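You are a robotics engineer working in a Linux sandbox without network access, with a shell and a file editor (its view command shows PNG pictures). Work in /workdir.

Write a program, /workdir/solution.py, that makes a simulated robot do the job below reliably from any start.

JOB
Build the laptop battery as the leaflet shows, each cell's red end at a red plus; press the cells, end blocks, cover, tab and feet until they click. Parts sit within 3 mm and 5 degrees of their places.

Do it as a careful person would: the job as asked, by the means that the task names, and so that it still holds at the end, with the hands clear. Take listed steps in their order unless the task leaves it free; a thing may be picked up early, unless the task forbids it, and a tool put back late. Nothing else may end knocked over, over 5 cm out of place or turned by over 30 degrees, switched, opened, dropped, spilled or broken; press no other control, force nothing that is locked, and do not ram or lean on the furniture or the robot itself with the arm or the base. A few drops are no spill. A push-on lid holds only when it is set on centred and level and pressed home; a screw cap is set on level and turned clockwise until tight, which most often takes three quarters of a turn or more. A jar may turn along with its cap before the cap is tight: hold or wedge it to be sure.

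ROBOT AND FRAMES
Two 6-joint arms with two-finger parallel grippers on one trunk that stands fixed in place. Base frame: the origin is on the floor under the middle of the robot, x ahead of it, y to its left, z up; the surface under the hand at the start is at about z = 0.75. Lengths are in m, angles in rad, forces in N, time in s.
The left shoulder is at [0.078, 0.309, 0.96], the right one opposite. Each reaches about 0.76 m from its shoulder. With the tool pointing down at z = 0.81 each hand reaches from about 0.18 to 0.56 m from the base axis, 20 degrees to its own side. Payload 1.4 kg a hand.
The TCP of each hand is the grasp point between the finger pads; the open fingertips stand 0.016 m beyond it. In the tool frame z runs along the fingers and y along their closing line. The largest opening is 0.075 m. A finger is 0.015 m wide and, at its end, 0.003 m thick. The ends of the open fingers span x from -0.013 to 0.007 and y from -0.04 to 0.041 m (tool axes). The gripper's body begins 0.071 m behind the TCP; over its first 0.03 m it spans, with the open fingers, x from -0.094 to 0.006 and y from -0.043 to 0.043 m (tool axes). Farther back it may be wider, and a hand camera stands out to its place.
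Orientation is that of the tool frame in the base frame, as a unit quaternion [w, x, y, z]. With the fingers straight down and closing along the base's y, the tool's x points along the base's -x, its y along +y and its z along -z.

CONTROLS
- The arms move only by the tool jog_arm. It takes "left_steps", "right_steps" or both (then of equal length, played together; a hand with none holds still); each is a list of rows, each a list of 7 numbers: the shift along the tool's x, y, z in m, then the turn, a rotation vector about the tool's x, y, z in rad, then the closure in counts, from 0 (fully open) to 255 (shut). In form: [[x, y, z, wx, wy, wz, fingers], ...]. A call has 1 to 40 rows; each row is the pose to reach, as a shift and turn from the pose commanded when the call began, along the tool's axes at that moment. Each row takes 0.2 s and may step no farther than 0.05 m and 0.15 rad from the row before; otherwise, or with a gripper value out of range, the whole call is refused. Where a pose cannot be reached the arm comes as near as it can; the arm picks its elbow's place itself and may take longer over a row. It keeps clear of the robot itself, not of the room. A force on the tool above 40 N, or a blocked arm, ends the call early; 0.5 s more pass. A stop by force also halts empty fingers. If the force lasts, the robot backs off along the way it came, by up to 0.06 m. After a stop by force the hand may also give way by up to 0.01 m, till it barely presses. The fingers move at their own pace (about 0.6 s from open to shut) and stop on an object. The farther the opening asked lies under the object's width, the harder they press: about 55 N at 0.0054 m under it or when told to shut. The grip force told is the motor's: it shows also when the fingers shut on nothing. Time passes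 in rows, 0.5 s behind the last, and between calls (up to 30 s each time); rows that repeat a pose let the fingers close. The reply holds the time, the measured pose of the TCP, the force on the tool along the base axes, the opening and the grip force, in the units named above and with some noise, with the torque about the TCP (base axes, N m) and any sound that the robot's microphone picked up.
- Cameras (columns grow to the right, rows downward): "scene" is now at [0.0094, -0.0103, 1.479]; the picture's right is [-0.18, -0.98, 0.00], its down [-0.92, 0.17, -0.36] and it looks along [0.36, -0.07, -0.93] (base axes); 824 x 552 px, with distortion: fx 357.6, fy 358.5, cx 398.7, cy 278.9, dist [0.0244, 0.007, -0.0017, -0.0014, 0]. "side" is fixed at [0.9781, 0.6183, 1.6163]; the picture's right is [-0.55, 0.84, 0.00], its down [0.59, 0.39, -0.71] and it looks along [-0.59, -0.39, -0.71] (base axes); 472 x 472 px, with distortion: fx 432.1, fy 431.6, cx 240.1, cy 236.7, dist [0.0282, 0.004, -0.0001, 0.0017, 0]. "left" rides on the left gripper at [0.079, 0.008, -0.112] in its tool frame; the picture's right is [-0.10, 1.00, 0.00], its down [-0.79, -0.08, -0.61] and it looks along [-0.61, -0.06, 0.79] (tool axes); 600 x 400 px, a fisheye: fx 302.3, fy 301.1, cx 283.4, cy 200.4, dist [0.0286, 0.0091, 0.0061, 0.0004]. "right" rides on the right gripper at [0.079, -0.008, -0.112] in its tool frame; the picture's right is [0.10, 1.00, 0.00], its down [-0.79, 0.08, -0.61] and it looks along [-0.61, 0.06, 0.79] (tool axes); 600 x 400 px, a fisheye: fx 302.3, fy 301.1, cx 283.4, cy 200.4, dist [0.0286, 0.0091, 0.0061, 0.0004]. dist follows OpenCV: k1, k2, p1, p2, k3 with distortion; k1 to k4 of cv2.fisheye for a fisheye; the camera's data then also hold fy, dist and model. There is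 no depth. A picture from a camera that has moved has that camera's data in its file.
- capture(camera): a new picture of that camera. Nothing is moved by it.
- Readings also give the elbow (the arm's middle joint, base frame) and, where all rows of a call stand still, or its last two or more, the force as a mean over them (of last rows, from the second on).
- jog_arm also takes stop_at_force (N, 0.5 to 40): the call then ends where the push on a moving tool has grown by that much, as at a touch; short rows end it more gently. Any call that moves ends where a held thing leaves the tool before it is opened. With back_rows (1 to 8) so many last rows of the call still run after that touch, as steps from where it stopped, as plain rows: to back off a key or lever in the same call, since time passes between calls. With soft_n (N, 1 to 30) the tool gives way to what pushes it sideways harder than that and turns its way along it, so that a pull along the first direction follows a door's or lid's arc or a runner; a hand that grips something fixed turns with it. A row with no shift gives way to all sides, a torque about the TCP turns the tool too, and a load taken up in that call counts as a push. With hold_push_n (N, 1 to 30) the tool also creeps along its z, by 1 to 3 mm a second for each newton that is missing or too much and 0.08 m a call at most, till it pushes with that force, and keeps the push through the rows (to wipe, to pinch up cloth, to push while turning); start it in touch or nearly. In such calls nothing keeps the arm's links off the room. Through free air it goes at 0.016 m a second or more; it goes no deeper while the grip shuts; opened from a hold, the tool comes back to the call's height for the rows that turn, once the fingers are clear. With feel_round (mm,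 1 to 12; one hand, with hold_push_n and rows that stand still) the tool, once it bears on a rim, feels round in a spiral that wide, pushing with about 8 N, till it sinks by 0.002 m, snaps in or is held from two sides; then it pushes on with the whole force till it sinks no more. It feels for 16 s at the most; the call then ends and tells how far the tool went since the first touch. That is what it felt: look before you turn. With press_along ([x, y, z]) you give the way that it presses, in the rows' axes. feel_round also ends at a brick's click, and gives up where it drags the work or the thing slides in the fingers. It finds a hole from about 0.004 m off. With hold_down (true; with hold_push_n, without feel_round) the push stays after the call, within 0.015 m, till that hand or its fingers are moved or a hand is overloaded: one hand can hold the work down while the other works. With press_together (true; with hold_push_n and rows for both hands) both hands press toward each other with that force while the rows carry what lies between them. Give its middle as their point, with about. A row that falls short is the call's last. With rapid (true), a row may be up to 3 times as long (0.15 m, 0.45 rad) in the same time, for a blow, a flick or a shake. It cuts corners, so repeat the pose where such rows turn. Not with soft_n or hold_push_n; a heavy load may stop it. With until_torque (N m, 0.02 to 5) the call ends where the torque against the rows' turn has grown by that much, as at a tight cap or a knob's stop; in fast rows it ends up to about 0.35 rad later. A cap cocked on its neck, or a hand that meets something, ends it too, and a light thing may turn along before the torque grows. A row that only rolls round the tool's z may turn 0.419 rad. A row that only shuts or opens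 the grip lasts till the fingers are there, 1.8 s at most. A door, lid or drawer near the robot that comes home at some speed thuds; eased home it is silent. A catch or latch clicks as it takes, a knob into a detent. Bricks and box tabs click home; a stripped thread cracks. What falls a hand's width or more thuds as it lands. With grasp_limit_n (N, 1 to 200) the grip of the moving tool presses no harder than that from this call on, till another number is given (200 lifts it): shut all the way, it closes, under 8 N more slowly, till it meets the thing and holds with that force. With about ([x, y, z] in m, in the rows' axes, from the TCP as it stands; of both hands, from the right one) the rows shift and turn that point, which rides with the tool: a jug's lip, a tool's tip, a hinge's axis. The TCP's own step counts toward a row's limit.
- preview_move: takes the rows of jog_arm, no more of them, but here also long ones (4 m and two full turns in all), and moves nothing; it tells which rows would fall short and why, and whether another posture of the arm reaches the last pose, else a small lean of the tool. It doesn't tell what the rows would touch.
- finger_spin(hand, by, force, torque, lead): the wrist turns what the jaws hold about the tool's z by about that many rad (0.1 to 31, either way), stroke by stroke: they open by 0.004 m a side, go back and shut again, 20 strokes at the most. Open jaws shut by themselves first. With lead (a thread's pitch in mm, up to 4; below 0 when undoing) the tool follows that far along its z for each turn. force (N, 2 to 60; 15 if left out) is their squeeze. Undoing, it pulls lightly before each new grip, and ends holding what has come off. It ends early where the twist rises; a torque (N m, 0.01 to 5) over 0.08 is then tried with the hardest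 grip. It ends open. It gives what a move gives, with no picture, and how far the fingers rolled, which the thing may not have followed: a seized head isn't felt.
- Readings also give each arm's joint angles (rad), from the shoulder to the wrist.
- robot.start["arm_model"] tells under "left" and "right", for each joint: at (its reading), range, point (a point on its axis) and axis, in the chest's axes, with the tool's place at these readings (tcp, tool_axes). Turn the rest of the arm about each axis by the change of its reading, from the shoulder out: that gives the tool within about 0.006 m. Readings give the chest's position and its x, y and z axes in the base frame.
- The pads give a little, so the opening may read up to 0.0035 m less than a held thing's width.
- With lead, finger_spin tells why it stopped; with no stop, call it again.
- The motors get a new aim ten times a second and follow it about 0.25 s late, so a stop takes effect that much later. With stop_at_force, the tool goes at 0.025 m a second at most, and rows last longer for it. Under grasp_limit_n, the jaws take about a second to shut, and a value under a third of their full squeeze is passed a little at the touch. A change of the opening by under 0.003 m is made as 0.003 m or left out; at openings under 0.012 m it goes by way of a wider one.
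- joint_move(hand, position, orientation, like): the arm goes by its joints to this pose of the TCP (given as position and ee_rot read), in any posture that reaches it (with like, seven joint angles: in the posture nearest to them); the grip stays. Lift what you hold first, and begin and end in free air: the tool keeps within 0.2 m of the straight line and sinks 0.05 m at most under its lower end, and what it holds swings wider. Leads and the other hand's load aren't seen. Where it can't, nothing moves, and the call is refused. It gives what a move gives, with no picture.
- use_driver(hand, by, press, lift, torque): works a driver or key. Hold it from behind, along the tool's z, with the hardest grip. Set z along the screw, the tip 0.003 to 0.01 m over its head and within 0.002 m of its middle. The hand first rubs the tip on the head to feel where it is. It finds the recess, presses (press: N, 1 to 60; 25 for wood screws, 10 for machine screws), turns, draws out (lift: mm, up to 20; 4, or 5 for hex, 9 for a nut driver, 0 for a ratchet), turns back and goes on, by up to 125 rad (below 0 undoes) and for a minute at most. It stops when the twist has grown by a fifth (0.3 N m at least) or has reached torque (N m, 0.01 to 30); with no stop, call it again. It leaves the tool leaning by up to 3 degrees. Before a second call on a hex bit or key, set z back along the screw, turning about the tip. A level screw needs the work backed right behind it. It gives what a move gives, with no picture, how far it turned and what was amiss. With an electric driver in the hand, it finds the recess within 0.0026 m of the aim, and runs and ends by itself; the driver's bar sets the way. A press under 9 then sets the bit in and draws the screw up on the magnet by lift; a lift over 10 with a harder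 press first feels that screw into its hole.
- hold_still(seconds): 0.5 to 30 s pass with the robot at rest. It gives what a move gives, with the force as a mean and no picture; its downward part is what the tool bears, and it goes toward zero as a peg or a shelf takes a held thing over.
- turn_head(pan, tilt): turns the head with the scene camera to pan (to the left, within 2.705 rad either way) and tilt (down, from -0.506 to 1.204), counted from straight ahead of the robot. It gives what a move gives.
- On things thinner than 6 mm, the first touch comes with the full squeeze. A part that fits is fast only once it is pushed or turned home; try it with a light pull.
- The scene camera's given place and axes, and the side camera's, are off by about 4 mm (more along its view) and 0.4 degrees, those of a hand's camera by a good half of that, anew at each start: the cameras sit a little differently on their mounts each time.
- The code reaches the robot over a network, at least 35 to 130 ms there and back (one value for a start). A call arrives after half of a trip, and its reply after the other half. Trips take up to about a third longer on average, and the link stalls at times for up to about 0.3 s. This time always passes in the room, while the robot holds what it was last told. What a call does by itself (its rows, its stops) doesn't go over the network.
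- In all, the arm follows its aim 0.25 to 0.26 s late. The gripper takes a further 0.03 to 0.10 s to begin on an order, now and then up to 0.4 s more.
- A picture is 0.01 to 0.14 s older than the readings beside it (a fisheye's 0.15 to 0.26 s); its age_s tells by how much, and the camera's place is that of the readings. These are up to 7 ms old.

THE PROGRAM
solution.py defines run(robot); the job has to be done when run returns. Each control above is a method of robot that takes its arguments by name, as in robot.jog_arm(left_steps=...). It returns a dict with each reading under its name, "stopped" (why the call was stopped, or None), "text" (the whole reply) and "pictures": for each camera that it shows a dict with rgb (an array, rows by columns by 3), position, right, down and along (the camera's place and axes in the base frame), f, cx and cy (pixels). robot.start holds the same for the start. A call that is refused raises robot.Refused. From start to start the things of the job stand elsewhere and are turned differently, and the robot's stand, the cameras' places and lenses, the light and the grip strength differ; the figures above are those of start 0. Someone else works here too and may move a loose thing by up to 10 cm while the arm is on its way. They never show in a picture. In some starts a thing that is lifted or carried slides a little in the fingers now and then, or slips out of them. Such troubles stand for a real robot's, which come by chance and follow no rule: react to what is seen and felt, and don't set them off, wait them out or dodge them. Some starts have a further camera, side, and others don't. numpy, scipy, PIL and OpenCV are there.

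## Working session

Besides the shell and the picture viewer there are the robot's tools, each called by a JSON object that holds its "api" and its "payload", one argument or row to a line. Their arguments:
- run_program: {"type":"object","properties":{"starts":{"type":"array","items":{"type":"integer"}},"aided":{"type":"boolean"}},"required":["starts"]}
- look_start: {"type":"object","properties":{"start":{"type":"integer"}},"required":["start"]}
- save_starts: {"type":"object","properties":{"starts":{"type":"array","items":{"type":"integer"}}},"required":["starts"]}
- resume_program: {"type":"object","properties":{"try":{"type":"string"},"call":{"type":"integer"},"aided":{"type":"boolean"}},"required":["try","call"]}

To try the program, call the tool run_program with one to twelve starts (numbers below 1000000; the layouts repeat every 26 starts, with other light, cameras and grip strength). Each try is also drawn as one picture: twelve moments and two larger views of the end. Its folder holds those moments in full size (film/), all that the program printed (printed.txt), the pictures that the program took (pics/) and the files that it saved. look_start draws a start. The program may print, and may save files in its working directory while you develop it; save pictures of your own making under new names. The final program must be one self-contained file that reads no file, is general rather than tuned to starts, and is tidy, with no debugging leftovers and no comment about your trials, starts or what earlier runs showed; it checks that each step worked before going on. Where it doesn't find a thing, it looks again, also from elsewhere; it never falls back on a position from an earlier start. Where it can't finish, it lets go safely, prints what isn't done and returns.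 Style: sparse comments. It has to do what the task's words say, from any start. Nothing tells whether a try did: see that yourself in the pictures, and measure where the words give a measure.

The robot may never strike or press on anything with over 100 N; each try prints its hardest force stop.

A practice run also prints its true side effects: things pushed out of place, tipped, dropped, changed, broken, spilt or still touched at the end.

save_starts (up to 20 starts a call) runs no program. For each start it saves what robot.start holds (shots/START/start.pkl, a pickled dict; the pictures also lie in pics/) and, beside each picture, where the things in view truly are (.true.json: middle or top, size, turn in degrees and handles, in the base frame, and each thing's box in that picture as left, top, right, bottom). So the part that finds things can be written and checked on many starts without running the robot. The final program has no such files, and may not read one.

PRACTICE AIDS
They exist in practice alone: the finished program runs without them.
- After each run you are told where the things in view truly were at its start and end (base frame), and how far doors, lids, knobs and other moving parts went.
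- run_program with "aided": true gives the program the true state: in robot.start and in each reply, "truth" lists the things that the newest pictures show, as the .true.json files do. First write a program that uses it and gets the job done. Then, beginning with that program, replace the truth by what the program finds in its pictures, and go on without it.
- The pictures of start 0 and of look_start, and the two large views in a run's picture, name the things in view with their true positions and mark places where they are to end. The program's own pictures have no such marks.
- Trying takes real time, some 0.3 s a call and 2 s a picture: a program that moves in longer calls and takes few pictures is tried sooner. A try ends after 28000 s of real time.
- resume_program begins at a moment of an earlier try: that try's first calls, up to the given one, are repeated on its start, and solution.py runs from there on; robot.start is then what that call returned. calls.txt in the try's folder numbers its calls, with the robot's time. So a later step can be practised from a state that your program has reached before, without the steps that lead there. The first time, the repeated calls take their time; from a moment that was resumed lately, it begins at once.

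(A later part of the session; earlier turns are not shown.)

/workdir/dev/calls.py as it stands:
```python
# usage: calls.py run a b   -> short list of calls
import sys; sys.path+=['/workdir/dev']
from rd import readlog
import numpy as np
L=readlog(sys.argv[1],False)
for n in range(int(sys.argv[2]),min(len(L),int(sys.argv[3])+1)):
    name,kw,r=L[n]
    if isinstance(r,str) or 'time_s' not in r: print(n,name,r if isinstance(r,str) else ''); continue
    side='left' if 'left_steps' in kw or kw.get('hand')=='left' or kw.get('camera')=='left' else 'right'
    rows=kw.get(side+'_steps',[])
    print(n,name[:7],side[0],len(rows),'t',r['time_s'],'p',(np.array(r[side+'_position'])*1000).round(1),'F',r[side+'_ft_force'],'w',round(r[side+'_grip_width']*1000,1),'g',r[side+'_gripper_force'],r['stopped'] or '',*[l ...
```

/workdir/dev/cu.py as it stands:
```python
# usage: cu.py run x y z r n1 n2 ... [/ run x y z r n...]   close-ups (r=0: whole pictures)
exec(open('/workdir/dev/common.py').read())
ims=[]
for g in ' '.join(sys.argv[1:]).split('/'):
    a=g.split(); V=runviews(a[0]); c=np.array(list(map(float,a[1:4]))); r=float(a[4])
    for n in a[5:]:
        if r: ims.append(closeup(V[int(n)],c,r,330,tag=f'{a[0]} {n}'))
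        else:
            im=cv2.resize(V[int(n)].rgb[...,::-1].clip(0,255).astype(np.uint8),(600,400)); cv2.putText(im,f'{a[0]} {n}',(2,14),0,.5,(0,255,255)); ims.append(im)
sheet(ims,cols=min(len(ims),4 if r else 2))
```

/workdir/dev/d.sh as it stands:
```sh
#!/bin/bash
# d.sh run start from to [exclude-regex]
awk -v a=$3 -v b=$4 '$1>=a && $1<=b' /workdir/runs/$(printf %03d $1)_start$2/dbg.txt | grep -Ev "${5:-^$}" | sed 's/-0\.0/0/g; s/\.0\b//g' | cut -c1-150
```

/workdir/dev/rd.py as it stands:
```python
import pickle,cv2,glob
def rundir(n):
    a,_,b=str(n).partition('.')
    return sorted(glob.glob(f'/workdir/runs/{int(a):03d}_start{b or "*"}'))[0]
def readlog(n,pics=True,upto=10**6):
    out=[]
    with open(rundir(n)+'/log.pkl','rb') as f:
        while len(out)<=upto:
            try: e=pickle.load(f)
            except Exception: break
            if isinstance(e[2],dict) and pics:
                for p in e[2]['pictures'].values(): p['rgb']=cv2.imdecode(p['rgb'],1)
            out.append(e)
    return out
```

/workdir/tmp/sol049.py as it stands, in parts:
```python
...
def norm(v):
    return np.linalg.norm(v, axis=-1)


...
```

View /workdir/runs/049_start183/film.png

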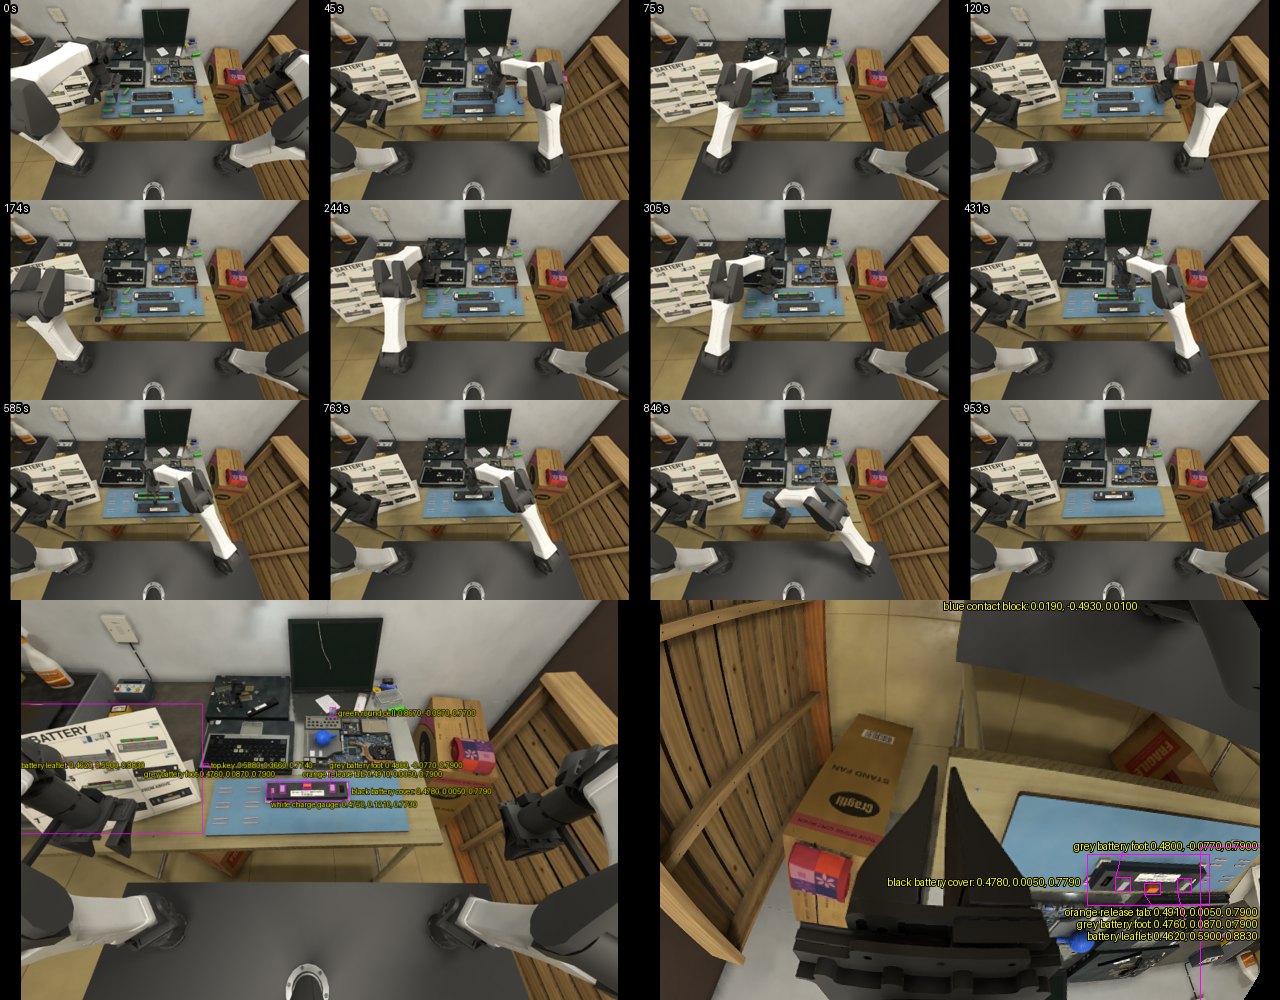

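```bash
cd /workdir && dev/d.sh 49 183 213 348 "look [lr]|shell|landed|hold|refine" | head -70; python3 - <<'E'
import sys; sys.path+=['/workdir/dev']
from rd import readlog
L=readlog('49.183',False)
print([(n,l) for n,(a,k,r) in enumerate(L) if isinstance(r,dict) for l in r.get('text','').splitlines() if l.startswith('heard')])
E
```

```text
213 ===== cell 6 
215 measure cell 0.79 True [-179.9 -130.4 9 0 0 174.1] TRUE [-180.2 -128.8 9] y174 t11
215 plan right 2.13 True take [-180.6 -137.2 26.3 -179.3 -23 83.8] leave [68.3 -21.2 37.4 -180 8 -90] 
224 width 64.00 65.00 10.00 
231 read [0.6 0.2 -0.7 -0.2 0.2 -0.2] 
232 eased in [-1 1] [0.5 0.3 -0.2 -0.3 0.2 -0.4] [] [69 -17.5 18.8 11.7 0.2 -0.4] TRUE [69.8 -18.4 19] y-1 t20
232 tips 16.68 
237 in seat 0.09 0.10 [-1.9 -4.6 7.1 0 0.5 0.3] [66.9 -22.6 19.1 0 0.5 0.3] TRUE [-0.2 -18 14] y-3 t1
237 TROUBLE the cell 6 is not seated 
241 in seat 0.09 0.10 [-2 -3.9 5.9 0 0.6 0.3] [66.8 -21.9 18 0 0.6 0.3] TRUE [-0.2 -18 14] y-3 t1
243 measure cell 0.19 False [45.6 -68.5 9.2 1.9 -0.3 179.5] TRUE [-0.2 -18 14] y-3 t1
246 head view 0.57 
246 found cover [28.5 -89.2 6.6 0 0 -0.1] TRUE [28.3 -89 8] y-1 t0
246 found cell [171.1 -26 9 0 0 84.9] TRUE [171.6 -27 9] y84 t164
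246 found tab [367.3 -16.3 -5 0 0 -97.3] TRUE [367.9 -19.8 -5] y-100 t0
246 found board [292.7 37.4 9 0 0 80.6] TRUE [292.7 31.8 9] y80 t0
246 found foot [-62.8 -163.4 -4.5 0 0 -119] TRUE [-64.3 -162.8 -5] y-115 t0
246 found foot [191.2 -46.8 5.5 0 0 79.6] TRUE [191.8 -47.7 5] y-96 t0
246 found cutout [238.2 -134.6 9 0 0 17.8] TRUE [236.8 -135.3 9] y-165 t0
249 measure cell 0.92 True [171.2 -26.3 9 0 0 83.9] TRUE [171.6 -27 9] y84 t164
249 plan right 0.95 True take [178.1 -26.6 27.3 179.1 31.9 -6.2] leave [68.8 -21 38.5 -180 20 -90] 
254 width 64.00 65.00 10.00 
261 read [0.5 0.5 -0.7 -0.1 0.3 -0.3] 
262 eased in [-1 1] [-0.1 0.9 -0.5 0 0.3 -0.2] [] [68.8 -17.1 18.6 -0.1 0.3 -0.2] TRUE [69.8 -18.4 19] y-1 t179
262 tips 22.88 
267 in seat 0.47 0.48 [-0.3 0.5 6.5 -0.1 -0.9 -1.2] [68.4 -17.4 18.6 -0.1 -0.9 -1.2] TRUE [68.8 -18.4 19] y-1 t179
269 touch [1.1 0.6 -0.8 0.1 -0.1 -0.1] [68.7 -19 44.1 -180 6 -90] 
270 press 14 [-0.1 1 -6.2 -0.2 -0.1 -0.2] ['heard: snap'] 
275 touch [1.2 0.4 -3.2 0 -0.3 0] [-0.5 -22.4 40.7 -180 14 -90] 
276 press 14 [0.5 0.1 -1.9 -0.2 -0.2 0.2] [] 
277 press 20 [0 -0.2 0.1 -0.2 -0.3 0.2] [] 
278 press 26 [0.2 0.8 -0.2 -0.2 -0.4 -0.1] [] 
279 press 31 [1.2 1.7 -0.2 -0.2 -0.4 0] [] 
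284 touch [2.1 -4.7 -11.8 -1.3 -0.7 -0.2] [114 2.7 37.1 180 10 -66.6] 
285 press 14 [1 -1.3 -4.8 -0.5 -0.4 -0.2] [] 
286 press 20 [0.6 -1.4 -0.2 -0.4 -0.2 0.1] [] 
287 press 26 [0.6 -1.3 -0.2 -0.7 -0.4 0.1] [] 
288 press 31 [0.4 -1.2 0.3 -0.8 -0.3 0.2] [] 
293 touch [1.4 -0.5 -6 -0.2 -0.4 0.2] [68.7 -18.2 41.1 -180 6 -90] 
294 press 14 [-0.3 0 0 0 0.1 0.1] [] 
295 press 20 [0 0.2 0 -0.2 0.1 0] [] 
296 press 26 [0 0.4 0 -0.4 0.1 0.2] [] 
297 press 31 [-0.1 0.4 0 -0.4 0.1 0.2] [] 
302 touch [3.3 -3.4 -11.9 -0.8 -0.7 -0.1] [68.6 13.1 40.8 -180 14 -90] 
303 press 14 [2.2 1.9 -9.7 0.2 -0.3 -0.3] [] 
304 press 20 [2.4 2.4 -0.7 0 -0.4 -0.4] [] 
305 press 26 [2.1 2.3 0.2 -0.2 -0.4 -0.3] [] 
306 press 31 [2.1 2.4 0 -0.1 -0.4 -0.3] [] 
312 touch [1.5 0.1 -4.1 -0.1 -0.4 0] [-0.5 9.8 39.9 -180 22 -90] 
313 press 14 [0.2 0.7 -1.7 -0.2 -0.2 0.1] [] 
314 press 20 [-0.2 0.6 0 -0.4 -0.3 0.2] [] 
315 press 26 [-0.4 0.5 0.2 -0.2 -0.1 0] [] 
316 press 31 [-0.5 0.4 0.2 -0.2 -0.1 -0.2] [] 
324 touch [0.5 -0.7 -2.7 0 0.1 -0.4] [-69.7 -17.1 41.1 -180 4 -90] 
325 press 14 [-0.5 0.2 -2.1 0 -0.1 -0.1] [] 
326 press 20 [-0.1 0 0.2 -0.1 0 0] [] 
327 press 26 [-0.2 -0.1 0.2 0 -0.1 0.2] [] 
328 press 31 [-0.4 0.3 0.1 -0.3 0 0.2] [] 
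333 touch [-0.8 0.1 -2.2 -0.2 0 0.2] [-69.7 15.8 41.1 180 8 -90] 
334 press 14 [-0.1 -0.4 -1.9 -0.2 0.2 0.2] [] 
335 press 20 [0 -0.2 -0.2 -0.2 0.2 -0.1] [] 
336 press 26 [-0.7 0.4 -0.2 0 0.1 -0.2] [] 
337 press 31 [-0.8 0.5 0.1 0 0.1 -0.1] [] 
342 touch [-0.8 -0.5 -2.3 0 0.1 0.1] [-115 3.3 37.1 -180 10 -114.3] 
343 press 14 [-0.3 0.1 0.1 -0.2 0.1 0.2] [] 
344 press 20 [-0.3 -0.1 0.2 -0.1 0.1 0] [] 
345 press 26 [-0.2 -0.1 0.2 -0.2 0 0] [] 
346 press 31 [-0.7 0.3 0 -0.1 0 0] [] 
347 ===== board 
[(49, 'heard: snap'), (78, 'heard: snap'), (108, 'heard: snap'), (132, 'heard: snap'), (160, 'heard: snap'), (187, 'heard: snap'), (212, 'heard: snap'), (234, 'heard: pop, pop, thud, thud'), (235, 'heard: thud, thud, thud'), (270, 'heard: snap'), (416, 'heard: snap'), (446, 'heard: snap'), (482, 'heard: snap'), (508, 'heard: snap')]
```

```bash
cd /workdir && python3 dev/calls.py 49.183 228 236; dev/d.sh 49 183 213 237 "look [lr]|shell" | grep -E "hold|refine|landed"; python3 dev/cu.py 49.183 85 -10 15 50 232 237; grep -h "tips" runs/04[4789]_start*/dbg.txt | awk '{print int($3)}' | sort -n | uniq -c | tr '\n' ';'
```

```text
228 jog_arm r 31 t 417.5 p [465.3 -66.5 816.1] F [-1.5, -0.4, 1.9] w 64.0 g 36.6 
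229 capture 
230 jog_arm r 5 t 419.6 p [464.4 -67.4 808.4] F [6.7, 4.8, -1.9] w 64.0 g 37.6 
231 jog_arm r 20 t 424.2 p [463.4 -66.4 793.1] F [-2.3, -2.5, 2.4] w 64.0 g 37.2 
232 capture 
233 jog_arm r 1 t 425.5 p [464.  -67.2 793.8] F [-2.2, -1.9, -0.8] w 64.0 g 36.7 
234 jog_arm r 2 t 426.5 p [472.5 -61.8 789.4] F [3.2, 0.8, -2.4] w 67.2 g 0.0  heard: pop, pop, thud, thud
235 jog_arm r 4 t 427.9 p [472.7 -60.8 816.9] F [1.2, -0.4, -3.1] w 67.2 g 0.1  heard: thud, thud, thud
236 jog_arm r 4 t 429.3 p [463.7 -64.  825.9] F [3.7, 0.6, -3.0] w 75.2 g 0.1 
215 refine cell 0.70/159 True [-180.2 -130.6 8.8 0 -0.7 174.1] TRUE [-180.2 -128.8 9] y174 t11
221 refine cell 0.73/168 True [-179.9 -130.7 8.8 0 -0.7 174] TRUE [-180.2 -128.8 9] y174 t11
222 landed [0 -0.5 -0.1 0 0.3 0] 
225 hold 0.64/158 [0 0.3 0 0.1 0.1 -0.1] 64.00 
229 hold 0.38/106 [-0.1 0 0 0 0 -0.1] 64.00 
229 hold 0.39/108 [-0.4 0 0.5 0 0 -0.2] 64.00 
232 hold 0.49/159 [-0.1 0 -0.1 0 0 -0.1] 64.00 
232 hold 0.50/158 [0.3 0 -0.6 0 0.4 -0.1] 64.00 
      1 2;      1 3;      1 6;      2 10;     14 11;     19 12;     47 13;     52 14;     51 15;     59 16;     45 17;     30 18;     18 19;     35 20;     56 21;     59 22;     24 23;      7 24;      6 25;     13 26;     27 27;     49 28;     34 29;      7 30;      1 31;
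```

View /workdir/tmp/o1.png

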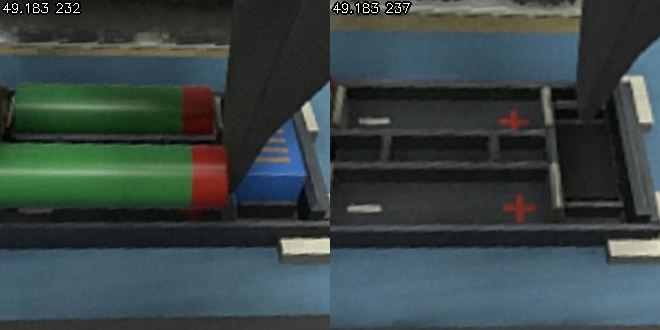

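```bash
cd /workdir && cat src/70_plan.py
```

```text
# ---------------------------------------------------------------- planning the grasps

class Seat:
    """A part's place in the battery and how it is eased into it.

    It rests `proud` above its place until it clicks. Each slide is an (x, y) offset from which the
    part is dragged to its place, and the height of its sole meanwhile, just under the rim.
    """

    def __init__(self, name, kind, middle, proud, slides):
        self.name, self.kind, self.T, self.proud, self.slides = name, kind, pose(middle), proud, slides
        self.clicks = kind not in (BOARD, CUTOUT)
        self.most_cant = 27 if kind is CELL else 0 if self.clicks else 12
        self.dip = -5.0 if kind is COVER else 5.0 if kind in (CELL, BOARD) else (2.2, 3.0) if kind in (GAUGE, BLOCK) else 2.2
        self.drag = 4.0 if kind in (GAUGE, BLOCK, CELL) else 3.0
        self.weight = 3.0 if kind in (GAUGE, BLOCK) else 0.5 if kind is CELL else 1.5 * self.clicks
        self.signs = [(1, -1), (1, 1)] * 2 if kind in (GAUGE, BLOCK) else [(1, 1), (-1, -1), (-1, 1), (1, -1)]
        self.slack = np.array([3, 5] if kind is CELL else [2, 2])
        self.posture = {"lean": 4, "facing": EY} if kind is CELL else {"lean": 10}
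        turns = (1, 6, 1.5) if kind is CELL else np.degrees(np.minimum(2.5 / kind.size[[1, 0, 0]], 0.1))
        self.doubt = spread((1.5, 1.5, proud / 2 + 0.7), turns)
        self.ways = [self.T] if kind in (CELL, COVER) else [self.T, self.T @ turned(EZ, np.pi)]


COVER_TOP = COVER_RAISE + COVER_HEIGHT
SEATS = [Seat("gauge", GAUGE, (-115.45, 0, 12.5), 1.5, [((2.5, 0), 12), ((0, 4), 9)]),
         Seat("contact block", BLOCK, (115.45, 0, 12.5), 1.5, [((-2.5, 0), 12), ((0, 4), 9)]),
         *(Seat(f"cell {i + 1}", CELL, (x, y, 12), 7, [((2.2, 0), 12.5)]) for i, (x, y) in enumerate(BAYS)),
         Seat("board", BOARD, (-30, 0, 12), 3, [((3, 1.5), 10.4)]),
         Seat("cutout", CUTOUT, (68, 0, 12), 3, [((2.5, 1.5), 9.9)]),
         Seat("cover", COVER, (0, 0, COVER_TOP - COVER_HEIGHT / 2), 1.5, [((2, 0), 13)]),
         *(Seat(name, kind, (x, y, COVER_TOP + kind.size[2] / 2), 1.4, [(slide, COVER_TOP + 0.9) for slide in ((0, 3), (2.2, 0))])
           for name, kind, (x, y, _, _) in zip(("left foot", "right foot", "tab"), (FOOT, FOOT, TAB), CLIPS))]

# How far the fingertips stay above a part's underside when they close along its x or y.
TIP_HEIGHTS = {GAUGE: {0: 9.5, 1: 6.5}, BLOCK: {0: 9.5, 1: 6.5}, CELL: {0: 11.5, 1: 5.3}, BOARD: {1: 12}, CUTOUT: {0: 11.5, 1: 12},
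               COVER: {1: 4.0}, FOOT: {0: 3.5, 1: 3.5}, TAB: {0: 3.2, 1: 3.2}}
PICK_GAP = 10.0
HAND_SLACK = 0.05 * np.maximum(norm(HAND_POINTS - FINGER_TIP * EZ) - 8, 0)


def hand_clearances(poses, widths, solids, enough=5.0):
    """How close the hand comes to the solids in each pose; its far parts are given more room."""
    if len(poses) > 800:
        return np.concatenate([hand_clearances(poses[i:i + 800], widths[i:i + 800], solids) for i in range(0, len(poses), 800)])
    points = (hand_outline(widths) @ poses[:, :3, :3].transpose(0, 2, 1) + poses[:, None, :3, 3]).reshape(-1, 3)
    order = np.argsort(points[:, 2])
    points, least = points[order], np.full(len(poses), enough)
    for solid in solids:
        low, high = solid.corners.min(0) - 12, solid.corners.max(0) + 12
        x, y, _ = points[:np.searchsorted(points[:, 2], high[2])].T
        near = np.flatnonzero((x > low[0]) & (x < high[0]) & (y > low[1]) & (y < high[1]))
        trial, point = np.divmod(order[near], len(HAND_POINTS))
        np.minimum.at(least, trial, solid.distance(points[near]) - HAND_SLACK[point])
    return least


class Grasps:
    """Tool poses in a part's frame from which it can be set down turned by `lying`.

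    Each also comes canted, one finger lower than the other: a cell does not mind, and a block rocks a little.
    """
    CANTS = np.array([0, -6, 6, -12, 12, -19, 19, -27, 27, -35, 35, -43, 43])

    def __init__(self, kind, lying=np.eye(4), rolling=False, lift=0.0):
        size, found = np.abs(lying[:3, :3]) @ kind.size, []
        heights = TIP_HEIGHTS[kind] if lying[2, 2] > 0.5 else {axis: max(size[2] - 9, 3) for axis in (0, 1) if size[axis] < 60}
        for axis, sign in itertools.product(heights, (1, -1)):
            closing, along, length = sign * np.eye(3)[axis], np.eye(3)[1 - axis], size[1 - axis]
            shifts = np.array([0, -0.5, 0.5, -1, 1]) * (0.4 * length - 12) if length > 50 else [0]
            cants = np.array([turned(EX if kind is CELL else along, cant * DEG) for cant in self.CANTS])
            for lean, shift in itertools.product(np.arange(-72, 73, 4) if rolling else np.arange(-44, 45, 4), shifts):
                R = pose(turn=closing * lean * DEG)[:3, :3] @ np.c_[np.cross(EZ, closing), closing, -EZ]
                if rolling and abs(lean) > 29:
                    height = max(size[2] / 2 - 5, 3)
                    tips = along * (shift - np.sign(R[:, 2] @ along) * max(3 + 6 * abs(R[:, 0] @ along) - length / 2, 0))
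                else:
                    height = min(heights[axis], size[2] - 5.5)
                    tips = along * (shift - R[:, 0] @ along * 6 * np.clip(-lean / 45, -1, 1))
                tips += EZ * (height - size[2] / 2 + 6 * abs(R[2, 0]))
                pivot = pose(EZ * height / 2 * (kind is not CELL))
                cost = 0.6 * (lean / 35) ** 2 + 20 * (shift / length) ** 2 + 0.3 * max(7 + height - size[2], 0)
                found.append((inv(lying) @ pivot @ cants @ inv(pivot) @ pose(tips, R) @ pose(-(FINGER_TIP + lift) * EZ),
                              size[axis], cost + lift ** 2))
        self.kind, self.lying = kind, lying
        self.poses, self.widths, self.costs = (np.array(column) for column in zip(*found))

    def best(self, extra_costs, count):
        """The cheapest grasps once these costs are added."""
        few, costs = copy.copy(self), self.costs + extra_costs
        few.chosen = np.argsort(costs)[:min(count, np.isfinite(costs).sum())]
        few.poses, few.widths, few.costs = self.poses[few.chosen], self.widths[few.chosen], costs[few.chosen]
        return few

    def only(self, i, extra_cost=0.0):
        return self.best(np.where(np.arange(len(self.costs)) == i, extra_cost, np.inf), 1)

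    def rate(self, arm, places, most_cant, gap=PICK_GAP, fixed=(), loose=(), ample=2.5, graze=0.0):
        """For each place of the part and each grasp the least cost, infinite if it is impossible, and the tool's pose."""
        cants = self.CANTS[np.abs(self.CANTS) <= most_cant]
        tools = np.array(places)[:, None, None] @ self.poses[:, :len(cants)]
        above = tools.copy()
        above[..., :3, 3] += 45 * way_out(tools)
        costs = np.maximum(arm.strain_at(tools), arm.strain_at(above)) + (cants / (25 if self.kind is CELL else 11)) ** 2
        for solids, least, ample in ((fixed, -graze, ample), (loose, -4 - graze, 4)):
            possible = np.nonzero(np.isfinite(costs))
            if solids and len(possible[0]):
                room = hand_clearances(tools[possible], self.widths[possible[1]] + gap, solids)
                costs[possible] += np.where(room > least, 0.25 * np.maximum(np.resize(ample, len(self.widths))[possible[1]] - room, 0) ** 2, np.inf)
        return costs.min(2), np.take_along_axis(tools, costs.argmin(2)[..., None, None, None], 2)[:, :, 0]


class Move:
    """One carry: the tool's poses at both ends and the part's pose in the tool. A final move ends at the seat."""

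    def __init__(self, cost, arm, grasp, gap, take, leave, final):
        self.cost, self.arm, self.grasp, self.width, self.gap, self.final = cost, arm, grasp, grasp.widths[0], gap, final
        self.hold, self.take, self.leave = inv(grasp.poses[0, 0]), take, leave


def cheapest(moves):
    return min((move for move in moves if move and np.isfinite(move.cost)), key=lambda move: move.cost, default=None)


def with_up(axis):
    """The turn that lays a part down with one of its sides up."""
    return pose(turn=np.cross(axis, EZ) * np.pi / 2)


class Planner:
    """Finds the best way for a part to its seat: directly, or by way of free spots on the mat."""
    TIGHTNESS = ((0, PICK_GAP), (0, 6), (2, PICK_GAP), (2, 6), (3.5, 8))

    def __init__(self, scene, seat):
        self.arms, self.seat, self.kind, self.loose, self.blocked = scene.arms, seat, seat.kind, scene.loose, scene.blocked
        self.fixed = scene.fixed + [box(both(900), both(900), (-300, TABLE))]
        self.targets = [scene.battery.T @ raised(T, seat.proud) for T in seat.ways]
        self.at_seat = functools.cache(self.at_seat)

    def at_seat(self, arm, lift):
        grasps = Grasps(self.kind, lift=lift)
        ample = np.where(grasps.widths > 60, 0.5, 6) if self.kind is CELL else 2.5  # fingers beside a cell catch the shell's walls
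        return grasps, *grasps.rate(arm, self.targets, self.seat.most_cant, 8 * self.seat.clicks, self.fixed, ample=ample)

    def ease(self, part):
        """Ranks the parts that could fill the seat; one that lies astray on the battery comes first."""
        move = self.direct(part, 0, PICK_GAP)
        return (move.cost if move else 20) + 3 * (part.detours + part.tries // 2) - 100 * np.all(np.abs(part.place[:2]) < (140, 35))

    def takes(self, arm, grasps, part, gap, graze=0.0):
        """What it costs to take the part with each grasp, and the tool's poses."""
        (costs,), (takes,) = grasps.rate(arm, [part.T], 45, gap, self.fixed, self.loose(), graze=graze)
        return costs + sum(2.0 * (np.abs(takes - T)[:, :3, :3].max((1, 2)) < 0.15) for T in part.missed), takes

    def direct(self, part, lift, gap):
        moves = []
        for arm in self.arms:
            every, seat_costs, leaves = self.at_seat(arm, lift)
            grasps = every.best(seat_costs.min(0), 200)
            if len(grasps.costs) and (self.kind is CELL or part.T[2, 2] > 0.4):
                costs, takes = self.takes(arm, grasps, part, gap)
                costs += grasps.costs + 0.5 * arm.parked
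                i = costs.argmin()
                leave = leaves[seat_costs[:, grasps.chosen[i]].argmin(), grasps.chosen[i]]
                moves.append(Move(costs[i], arm, grasps.only(i), gap, takes[i], leave, True))
        return cheapest(moves)

    def spots(self, part, lying):
        """Free poses on the mat and what it costs to go on from them. Cells go best on the rails, where they cannot roll.

        A fallen board is too long to be rolled in the fingers: it is let go on the mat's brink, to topple upright.
        """
        half, xs = np.abs(lying[:3, :3]) @ self.kind.size / 2, np.arange(-270, 271, 45)
        flat = [pose((x, y, half[2]), EZ * yaw * DEG) @ lying for x, y, yaw in itertools.product(xs, (-115, -55, -10), range(0, 360, 30))]
        spots = [(T, 2.0 * (self.kind is CELL)) for T in flat if np.all(apply(T, 0.6 * self.kind.hull.corners) @ OUTWARD.T < MAT_EDGES - 8)]
        if self.kind is BOARD and lying[2, 2] < 0.5:
            spots = [(T, 9 - 3 * T[1, 2]) for T, _ in spots]
            spots += [(pose((x, MAT_Y[0] - 2.5, half[2]), EZ * np.pi * (lying[1, 2] < 0)) @ lying, 0.0) for x in xs]
        things = self.loose(part) + self.blocked + [solid for solid in self.fixed if solid.corners[:, 2].max() > 1]
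        spots = [(T, cost) for T, cost in spots if clearance(apply(T, self.kind.points[::3]), things, 9) >= 9]
        if self.kind is CELL:
            railed = [pose((x, y, half[2]), EZ * yaw) for x, y in RAILS for yaw in (0, np.pi)]
            spots += [(T, 0.0) for T in railed if clearance(apply(T, self.kind.points), self.loose(part), 12) >= 12]
        places, costs = np.array([T for T, _ in spots]).reshape(-1, 4, 4), np.array([cost for _, cost in spots])
        costs = costs + self.onward(places, lying, self.loose(part)) + norm(places[:, :3, 3] - part.place) / 500
        return places, costs + 2.5 + 2 * part.detours

    def onward(self, places, lying, loose):
        upright = lying[2, 2] > 0.5
        least = (14.0 if upright else 28.0) + np.abs(places[:, 0, 3]) / 100
        for arm in self.arms:
            if upright:
                every, seat_costs, _ = self.at_seat(arm, 0)
                grasps = every.best(seat_costs.min(0), 30)
            else:
                every = Grasps(self.kind, rolling=True)
                grasps = every.best(np.where(np.abs(every.poses[:, 0, :3, 2] @ lying[2, :3] + 0.74) < 0.05, 8.0, np.inf), 12)
            least = np.minimum(least, np.min(grasps.rate(arm, places, 0, PICK_GAP, self.fixed, loose)[0] + grasps.costs, 1, initial=np.inf))
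        return least

    def lyings(self, part):
        """How the part may be put down next: it can be rolled by a quarter turn at a time."""
        up = part.T[2, :3]
        if self.kind is CELL or up[2] > 0.6:
            return [np.eye(4)]
        if up[2] < -0.8 and self.kind is BOARD:
            return [turned(EX, np.pi)]
        if up[2] < -0.8:
            return [with_up(sign * np.eye(3)[np.argmin(self.kind.size[:2])]) for sign in (1, -1)]
        axis = np.argmax(np.abs(up[:2]))
        return [with_up(np.sign(up[axis]) * np.eye(3)[axis])] + [np.eye(4)] * bool(up[2] > -0.5)

    def detour(self, part, lying, places, place_costs, lift, gap, graze=0.0):
        moves, every = [], Grasps(self.kind, lying, True, lift)
        for arm in self.arms if len(places) else []:
            costs, takes = self.takes(arm, every, part, gap, graze)
            for i in every.best(costs, 30).chosen:
                grasp = every.only(i, costs[i] + 0.5 * arm.parked)
                if not cheapest(moves) or grasp.costs[0] + place_costs.min() < cheapest(moves).cost:
                    cost, leave = self.set_down(arm, grasp, places, place_costs, self.loose(part))
                    moves.append(Move(cost, arm, grasp, gap, takes[i], leave, False))
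        return cheapest(moves)

    def set_down(self, arm, grasp, places, place_costs, loose):
        """The least cost with one grasp, and the tool's pose. The part may be let go on an edge, to fall flat."""
        closing, up = grasp.poses[0, 0, :3, 1], grasp.lying[2, :3]
        length, height = np.abs([np.cross(closing, up), up]) @ self.kind.size
        tilts = np.array([0, -0.17, 0.17, -0.35, 0.35, -0.55, 0.55]) * np.arctan2(length, height) if length < 50 else [0]
        targets = np.concatenate([raised(places @ turned(closing, a), (length * abs(np.sin(a)) - height * (1 - np.cos(a))) / 2
                                         * (self.kind is not CELL)) for a in tilts])
        base = np.concatenate([place_costs + grasp.costs[0] + 8 * a ** 2 for a in tilts])
        lowest = np.min((targets @ grasp.poses[0, 0])[:, 2] @ np.c_[HAND_POINTS, np.ones(len(HAND_POINTS))].T - HAND_SLACK, 1)
        short = np.argsort(np.where(lowest > 0.5, base + grasp.rate(arm, targets, 0)[0][:, 0], np.inf))[:60]
        costs, leaves = grasp.rate(arm, targets[short], 0, PICK_GAP, self.fixed + loose)
        costs = costs[:, 0] + base[short]
        return costs.min(), leaves[costs.argmin(), 0]

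    def aside(self, part, move):
        """The tool's pose at which to get rid of a part that is already in the hand."""
        places, costs = self.spots(part, move.grasp.lying)
        cost, leave = self.set_down(move.arm, move.grasp, places, costs, self.loose()) if len(places) else (np.inf, None)
        return leave if np.isfinite(cost) else move.take

    def move(self, part):
        """The cheapest next move; the fingers open less, reach less deep or graze things only where they have to."""
        best, stations = None, None
        for lift, gap in self.TIGHTNESS:
            best = cheapest([best, self.direct(part, lift, gap)])
            if best and best.cost < 3.2 + 2 * part.detours + lift ** 2:
                break
            stations = stations or [(lying, *self.spots(part, lying)) for lying in self.lyings(part)]
            best = cheapest([best, *(self.detour(part, *station, lift, gap) for station in stations)])
        for graze in (2, 4):
            best = best or cheapest(self.detour(part, *stations[0], lift, 7, graze) for lift in (1, 2.5))
        return best

    def opening(self, part, move):
        """The fingers land a little off, so they open farther wherever that brings them close to nothing."""
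        widths = np.minimum(move.width + move.gap + np.array([0, 3, 6]), OPEN)
        room = hand_clearances(np.array([raised(move.take, 2.5)] * 3), widths, self.fixed + self.loose(part))
        return np.max(widths[room > 4.9], initial=widths[0])
```

```bash
cd /workdir && python3 dev/calls.py 49.183 222 226; cat > tmp/h1.py <<'E'
import sys,glob,re; sys.path+=['/workdir/dev']
from rd import readlog
import numpy as np
rows=[]
for d in sorted(glob.glob('runs/04[4789]_start*')):
    run=f"{int(d[5:8])}.{d.split('start')[1]}"
    try: L=readlog(run,False)
    except Exception as e: continue
    seat=None
    for line in open(d+'/dbg.txt'):
        w=line.split()
        if w[1]=='=====': seat=' '.join(w[2:])
        if w[1]=='width': width=float(w[2])
        if w[1]=='tips':
            n=int(w[0]); 
            if n+2>=len(L): continue
            side='left' if 'left_steps' in L[n+2][1] else 'right'
            a,b=L[n+1][2],L[n+2][2]
            if not isinstance(b,dict): continue
            dp=(np.array(b[side+'_position'])-a[side+'_position'])*1000
            rows.append((run,n,seat,width,float(w[2]),dp,b[side+'_grip_width']*1000,b[side+'_gripper_force']))
import pickle; pickle.dump(rows,open('tmp/rel.pkl','wb'))
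cells=[r for r in rows if r[2].startswith('cell')]
print(len(cells),sum(r[3]>60 for r in cells))
for r in sorted([r for r in cells if r[3]>60],key=lambda r:r[4])[:40]: print(r[0],r[1],r[2],r[3],r[4],r[5].round(1),round(r[6],1),r[7])
print(np.percentile([np.linalg.norm(r[5]) for r in rows],[50,90,99,100]))
for r in sorted(rows,key=lambda r:-np.linalg.norm(r[5]))[:8]: print(r[0],r[1],r[2],r[3],r[4],r[5].round(1),round(r[6],1),r[7])
E
python3 tmp/h1.py
```

```text
222 jog_arm r 7 t 405.7 p [340.3 174.3 788.2] F [-0.4, -4.7, 2.4] w 75.2 g 0.1 
223 jog_arm r 1 t 406.5 p [340.9 171.7 784.2] F [-0.7, -0.7, -1.8] w 75.2 g 0.1 
224 jog_arm r 2 t 407.9 p [341.  172.  784.3] F [0.0, -1.4, -0.5] w 64.0 g 37.4 
225 capture 
226 jog_arm r 4 t 409.7 p [340.2 170.7 809.3] F [0.9, -1.3, -3.5] w 64.0 g 37.1 
287 219
47.123 394 cell 5 63.8 2.77 [ 1.2 -1.1  1. ] 66.9 0.4
48.149 306 cell 5 64.4 3.65 [-0.6 -1.5  0.5] 68.3 0.1
49.177 267 cell 5 63.8 6.46 [-0.4 -0.5  0. ] 67.0 0.2
47.126 137 cell 2 64.0 12.61 [-0.3 -1.1  0.4] 67.1 0.1
47.134 144 cell 3 64.0 12.86 [ 0.2 -0.4  0.2] 67.2 0.0
48.160 159 cell 3 64.0 13.01 [ 0.4 -1.6  0.7] 67.1 0.1
48.134 172 cell 3 64.0 13.24 [-0.5 -0.5  0.1] 67.2 0.0
47.136 335 cell 6 64.3 13.42 [ 0.3 -1.4  0.8] 68.0 0.5
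44.110 286 cell 6 63.9 13.69 [-0.1  0.   0. ] 66.9 0.1
44.108 221 cell 3 64.0 14.05 [ 0.3 -0.3  0.3] 67.2 0.0
44.110 162 cell 3 63.9 14.17 [-0.1 -0.1  0.1] 66.9 0.0
49.186 152 cell 3 64.1 14.2 [-0.1 -0.4  0.1] 67.0 0.1
47.136 162 cell 3 63.9 14.28 [ 0.2  0.7 -0.3] 67.0 0.1
48.149 126 cell 1 64.0 14.46 [0.2 0.3 0. ] 67.1 0.1
47.122 331 cell 6 64.1 14.68 [-0.5  0.7 -0.9] 67.0 0.1
47.113 116 cell 2 64.1 14.76 [ 0.1 -0.7  0.2] 67.0 0.4
49.162 169 cell 3 64.0 15.17 [ 0.1  0.4 -0.3] 67.1 0.1
49.178 136 cell 2 63.8 15.24 [ 0.3  0.1 -0.1] 66.9 0.0
49.162 306 cell 6 63.8 15.27 [-0.2 -0.1  0. ] 66.9 0.1
49.174 276 cell 6 64.1 15.91 [0.1 0.2 0. ] 67.0 0.1
44.100 140 cell 2 64.0 16.1 [0.1 0.2 0.1] 67.0 0.0
47.122 194 cell 3 63.9 16.27 [ 0.2 -0.2  0.5] 67.0 0.1
49.183 232 cell 6 64.0 16.68 [ 8.5  5.4 -4.4] 67.2 0.0
49.174 150 cell 3 64.1 16.73 [-0.3 -0.7  0.5] 67.0 0.0
49.178 299 cell 6 63.8 17.14 [ 0.  -0.1  0. ] 66.9 0.0
47.113 292 cell 6 64.1 18.06 [ 0.1 -0.7  3.3] 67.0 0.0
44.100 193 cell 3 64.0 18.79 [ 0.5 -0.1  0.5] 67.0 0.1
44.100 242 cell 5 64.0 18.86 [ 0.4 -0.7  0.3] 67.0 0.1
44.101 161 cell 3 64.2 18.89 [ 0.8 -0.5  1.9] 67.3 0.2
49.180 175 cell 3 63.8 18.95 [-0.8 -1.4  0.4] 67.0 0.0
44.111 160 cell 3 64.1 19.01 [0.2 0.  0.5] 67.0 0.1
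47.125 350 cell 6 64.0 19.02 [-0.6 -0.2  0.8] 67.0 0.0
44.100 293 cell 6 64.0 19.1 [-0.6 -0.9 -0.2] 67.0 0.7
44.105 173 cell 4 64.1 19.1 [-0.1 -0.2  0. ] 67.2 0.1
48.160 134 cell 2 63.8 19.25 [-0.4 -0.5  0. ] 66.9 0.2
47.125 105 cell 1 64.1 19.32 [-0.1  0.   0.1] 67.1 0.0
49.175 213 cell 3 64.0 19.35 [ 1.8 -0.1  3.8] 66.8 0.0
49.177 323 cell 6 63.8 19.43 [ 0.1 -1.  -0.3] 67.0 0.0
48.153 240 cell 5 64.1 19.56 [ 0.3 -1.4  0.1] 67.0 0.1
48.149 175 cell 2 64.0 19.59 [ 0.1 -0.5  0.2] 67.1 0.0
[ 0.24494897  1.44878485  3.91279951 10.98954048]
49.183 232 cell 6 64.0 16.68 [ 8.5  5.4 -4.4] 67.2 0.0
49.175 495 cover 58.8 14.95 [2.2 0.1 5.9] 68.9 0.0
49.175 213 cell 3 64.0 19.35 [ 1.8 -0.1  3.8] 66.8 0.0
49.180 44 gauge 19.4 16.02 [ 1.2 -3.6  1.6] 29.0 0.0
44.100 58 gauge 19.1 16.27 [ 0.5 -3.9  0.9] 29.0 0.1
48.149 43 gauge 19.1 17.4 [ 2.1 -0.5  3.4] 28.9 0.0
47.113 36 gauge 19.2 16.32 [ 1.5 -3.5  0.9] 28.8 0.0
47.122 52 gauge 18.7 17.49 [-0.1 -0.3 -3.9] 29.0 0.2
```

```bash
cd /workdir && sed -n 1,182p src/40_world.py
```

```text
# ---------------------------------------------------------------- the bench and the kit

MAT, BROWN, WOOD, PINK = (98, 128, 154), (90, 65, 35), (150, 135, 100), (175, 145, 150)
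DARK, SLATE, GREY, METAL, CREAM = (42, 42, 42), (70, 70, 73), (156, 155, 158), (150, 145, 135), (228, 222, 212)
RED, MAROON, ORANGE, YELLOW = (195, 60, 52), (156, 68, 66), (224, 113, 66), (232, 198, 70)
GREEN, BLUE, GOLD, PAPER_WHITE = (88, 168, 96), (70, 110, 180), (135, 130, 140), (172, 166, 166)
MAT_HEIGHT, TABLE, FLOOR = 760.0, -10.0, 3.0
MAT_X, MAT_Y, TABLE_RIGHT, TABLE_FRONT = (-320.0, 320.0), (-145.0, 65.0), 417.6, -184.7
OUTWARD, MAT_EDGES = np.array([-EX, EX, -EY, EY]), np.abs([*MAT_X, *MAT_Y])
SHELL_HALF = np.array([134.2, 29.5])
BAYS = [(x, y) for y in (17.3, -17.3) for x in (-69.0, 0.0, 69.0)]
RAILS = list(itertools.product((-182.3, -278.45), (-97.8, -39.9, 18)))
COVER_HEIGHT, COVER_RAISE = 13.15, 10.8
CLIPS = [(-82.3, 0.0, 8.8, 13.75), (82.3, 0.0, 8.8, 13.75), (0.0, 13.1, 13.8, 7.7)]
SIDES = list(itertools.product((1, -1), repeat=2))


def decal(x, y, z, colour):
    return box(x, y, (z, z + 0.1), colour)


def bench_solids():
    on_mat = pose((0, np.mean(MAT_Y), 0))
    solids = [box((-900, TABLE_RIGHT), (TABLE_FRONT, 600), (-40, TABLE), WOOD)]
    solids += [rounded_box(320, 105, z, 1.5, colour).moved(on_mat) for z, colour in (((TABLE, -0.5), BROWN), ((-0.5, 0), MAT))]
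    for s, t in SIDES:
        solids += [box((s * 135.7, s * 141), (t * 13.9, t * 36.2), (0, 5.9), CREAM),
                   box((s * 118.7, s * 135.7), (t * 31, t * 36.2), (0, 5.9), CREAM)]
    for (x, y), s in itertools.product(RAILS, (-8.1, 8.1)):
        solids.append(box(both(22, x), both(1.85, y + s), (0, 2.45), PINK))
    return solids


LEAFLET = Solid([(-350, -24, TABLE), (-418, 175, TABLE), (-800, -185, TABLE), (-860, 30, TABLE),
                 (-400, 110, 260), (-425, 175, 260), (-840, -40, 260), (-860, 30, 260)], None)
LAPTOPS = [box((-410, -48), (93, 600), (TABLE, 22)), box((-60, 335), (98, 600), (TABLE, 18)), box((10, 140), (190, 600), (0, 90))]
PAPER = box((-70, TABLE_RIGHT), (77, 600), (-20, TABLE + 0.2))
CLUTTER = LAPTOPS + [LEAFLET, PAPER]
PLATFORM = box((-75, 156), both(410), (860, 895))


def shell_solids():
    solids = [box(both(134.2), both(29.5), (0, FLOOR), SLATE)]
    for s in (1, -1):
        solids += [box(both(134.2), (s * 26.8, s * 29.5), (FLOOR, 10.5), SLATE),
                   box((s * 130.7, s * 134.2), both(26.8), (FLOOR, 10.5), SLATE),
                   box((s * 125.9, s * 130.8), both(26.5), (FLOOR, 14), SLATE),
                   box(both(103.5), (s * 5.1, s * 7.75), (FLOOR, 10.9), SLATE),
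                   box(both(1.45, s * 103.5), both(7.9), (FLOOR, 10.9), SLATE),
                   box((-124.1, -106.5), (s * 15.5, s * 18.2), (FLOOR, 10.3), SLATE),
                   box((106.5, 124.1), (s * 18.5, s * 21.2), (FLOOR, 10.3), SLATE)]
        solids += [box(both(1.45, x), (s * 7.9, s * 23.4), (FLOOR, 13), METAL) for x in (-103.5, -34.5, 34.5, 103.5)]
    solids += [box(both(1.55, x), both(5.1), (FLOOR, 10.9), SLATE) for x in (-92.15, 32.1, 50.85, 85.15)]
    for x, y in BAYS:
        solids += [decal(both(5.1, x + 24), both(1.3, y), FLOOR, RED), decal(both(1.3, x + 24), both(5.1, y), FLOOR, RED),
                   decal(both(5.1, x - 24), both(1.3, y), FLOOR, CREAM)]
    return solids


def cover_solids():
    top = COVER_HEIGHT / 2
    solids = [box(x, both(29.5), both(top), SLATE) for x in ((-134.3, -120.3), (-111.2, 107.95), (123.6, 134.3))]
    solids.append(decal(both(55.4), (-25.2, -2.75), top, CREAM))
    for s in (1, -1):
        solids += [box((-120.3, -111.2), (s * 10.65, s * 29.5), both(top), SLATE),
                   box((107.95, 123.6), (s * 14.8, s * 29.5), both(top), SLATE)]
    for (s, t), (x, y, a, b) in itertools.product(SIDES, CLIPS):
        solids += [box((x + s * a, x + s * (a + 1.6)), (y + t * (b - 3.75), y + t * (b + 1.6)), (top, top + 1.9), (75, 75, 82)),
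                   box((x + s * (a - 3.75), x + s * a), (y + t * b, y + t * (b + 1.6)), (top, top + 1.9), (75, 75, 82))]
    return solids


def cuboid(size, colour=None):
    return box(*(both(side / 2) for side in size), colour)


class Kind:
    """What one sort of part looks like, in a frame at its middle that is the work frame's once it is seated.

    Its marks tell its top from its underside.
    """

    def __init__(self, name, size, colour, marks=(), solids=None):
        self.name, self.size, self.colour, self.marks = name, np.array(size, float), np.array(colour, float), list(marks)
        self.hull = rod(both(size[0] / 2), size[1] / 2, colour) if name == "cell" else cuboid(size, colour)
        self.solids = self.marks + (solids or [self.hull])
        self.sample_skin(400)

    def sample_skin(self, count):
        """Spreads points over the surface, each with its normal, colour and area."""
        sides = np.vstack([np.eye(3), -np.eye(3)])
        areas = np.tile(self.size.prod() / self.size, 2)
        outward = np.repeat(sides, np.round(count * areas / areas.sum()).astype(int), 0)
        scatter = np.outer(np.arange(len(outward)), (0.8191725, 0.6710436, 0.5497005)) % 1 - 0.5
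        starts = np.where(outward == 0, scatter * self.size, outward * (self.size / 2 + 2))
        hits = [cast(self.solids, start, -side[None]) for start, side in zip(starts, outward)]
        depth, index = np.array([hit[0][0] for hit in hits]), np.array([hit[2][0] for hit in hits])
        starts, outward, depth, index = (values[index >= 0] for values in (starts, outward, depth, index))
        self.points = starts - depth[:, None] * outward
        self.normals = self.hull.normals[np.argmax(self.points @ self.hull.normals.T + self.hull.offsets, 1)]
        self.colours = np.array([self.solids[i].colour for i in index], np.float32)
        self.marked = index < len(self.marks)
        self.areas = areas.sum() / count / np.abs(self.normals).sum(1)


CELL = Kind("cell", (65, 18, 18), GREEN, solids=[rod((-32.5, 22.5), 9, GREEN), rod((22.5, 32.5), 9, RED)])
GAUGE = Kind("gauge", (20, 30, 15), CREAM, [decal(both(3), both(1.5, y), 7.5, GREEN) for y in (-7.5, -2.5, 2.5, 7.5)])
BLOCK = Kind("block", (20, 36, 15), BLUE, [decal(both(6), both(1, 4 * k), 7.5, GOLD) for k in range(-3, 4)])
BOARD = Kind("board", (120, 9, 18), MAROON, [decal(both(7, x), both(2.5), 9, SLATE) for x in (-45, -15, 15, 45)],
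             [cuboid((120, 9, 18), MAROON)] + [box(both(8, x), both(4.6), both(4), SLATE) for x in (-45, -15, 15, 45)])
CUTOUT = Kind("cutout", (30, 9, 18), YELLOW, [box(both(4), both(4.6), (3, 9.1), METAL)],
              [cuboid((30, 9, 18), YELLOW), box(both(4), both(4.6), both(3), METAL)])
COVER = Kind("cover", (268.6, 59, COVER_HEIGHT), SLATE, solids=cover_solids())
FOOT = Kind("foot", (16, 26, 11), GREY)
TAB = Kind("tab", (26, 14, 10), ORANGE)

FINGER_TIP = 15.8
FINGER_RINGS = [[(5.8, 0.1, 15.5), (5.8, 2.75, 15.5), (-6.2, 0.1, 16.1), (-6.2, 2.75, 16.1)],
                [(5.8, 0.1, -10.7), (5.8, 7.35, -10.7), (-26.8, 0.45, -10.7), (-26.8, 7.35, -10.7)],
                [(5.8, 4.0, -53.0), (5.8, 24.8, -53.0), (-59.1, 1.3, -53.0), (-59.1, 24.8, -53.0)]]
FINGERS = {s: [Solid(np.array(a + b) * (1, s, 1), DARK) for a, b in zip(FINGER_RINGS, FINGER_RINGS[1:])] for s in (1, -1)}


def finger_solids(width):
    return [solid.moved(pose((0, s * width / 2, 0))) for s in (1, -1) for solid in FINGERS[s]]


def hand_solids(width):
    """Fingers, gripper body, finger rail, motor, and camera."""
    return finger_solids(width) + [box((-94, 7), both(max(45, width / 2 + 26)), (-100, -68)), box((-94, -85), both(32), (-68, -57)),
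                                   box((-76, -12), both(32), (-200, -100)), box((58, 104), both(27), (-142, -98))]


def hand_points():
    """Points along the edges of the shut hand, and the side to which each moves as it opens."""
    points, sides = [], []
    for solid, side, pitch in zip(hand_solids(0), (1, 1, -1, -1, 0, 0, 0, 0), (3.5, 18, 3.5, 18, 14, 20, 60, 16)):
        for a, b in solid.corners[solid.edges[solid.sharp, :2]]:
            line = np.linspace(a, b, 2 + int(norm(b - a) / pitch))
            points, sides = points + list(line), sides + [side] * len(line)
    points, first = np.unique(points, axis=0, return_index=True)
    return points, np.array(sides)[first]


HAND_POINTS, HAND_SIDES = hand_points()


def hand_outline(width):
    return HAND_POINTS + np.multiply.outer(width, HAND_SIDES / 2)[..., None] * EY


class Body:
    """Something rigid on the bench: its pose T and the covariance of that pose."""

    def __init__(self, model, T, cov):
        self.model, self.T, self.cov = model, T, cov

    @property
    def solids(self):
        return moved(self.model, self.T)


class Part(Body):
    """A loose part, with the close-up charts that show it where it now lies and the grasps that have missed it there.

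    Its top is presumed to face up or, if it has toppled off the mat, away from the mat.
    """

    def __init__(self, kind, T):
        super().__init__(kind.solids, T, None)
        self.kind, self.charts, self.sure, self.detours, self.missed = kind, [], False, 0, []
        self.top, self.tries, self.presses = EZ + 0.6 * OUTWARD[np.argmax(OUTWARD @ self.place - MAT_EDGES)], 0, 0

    @property
    def place(self):
        return self.T[:3, 3]

    @property
    def hull(self):
        return self.kind.hull.moved(self.T)
```

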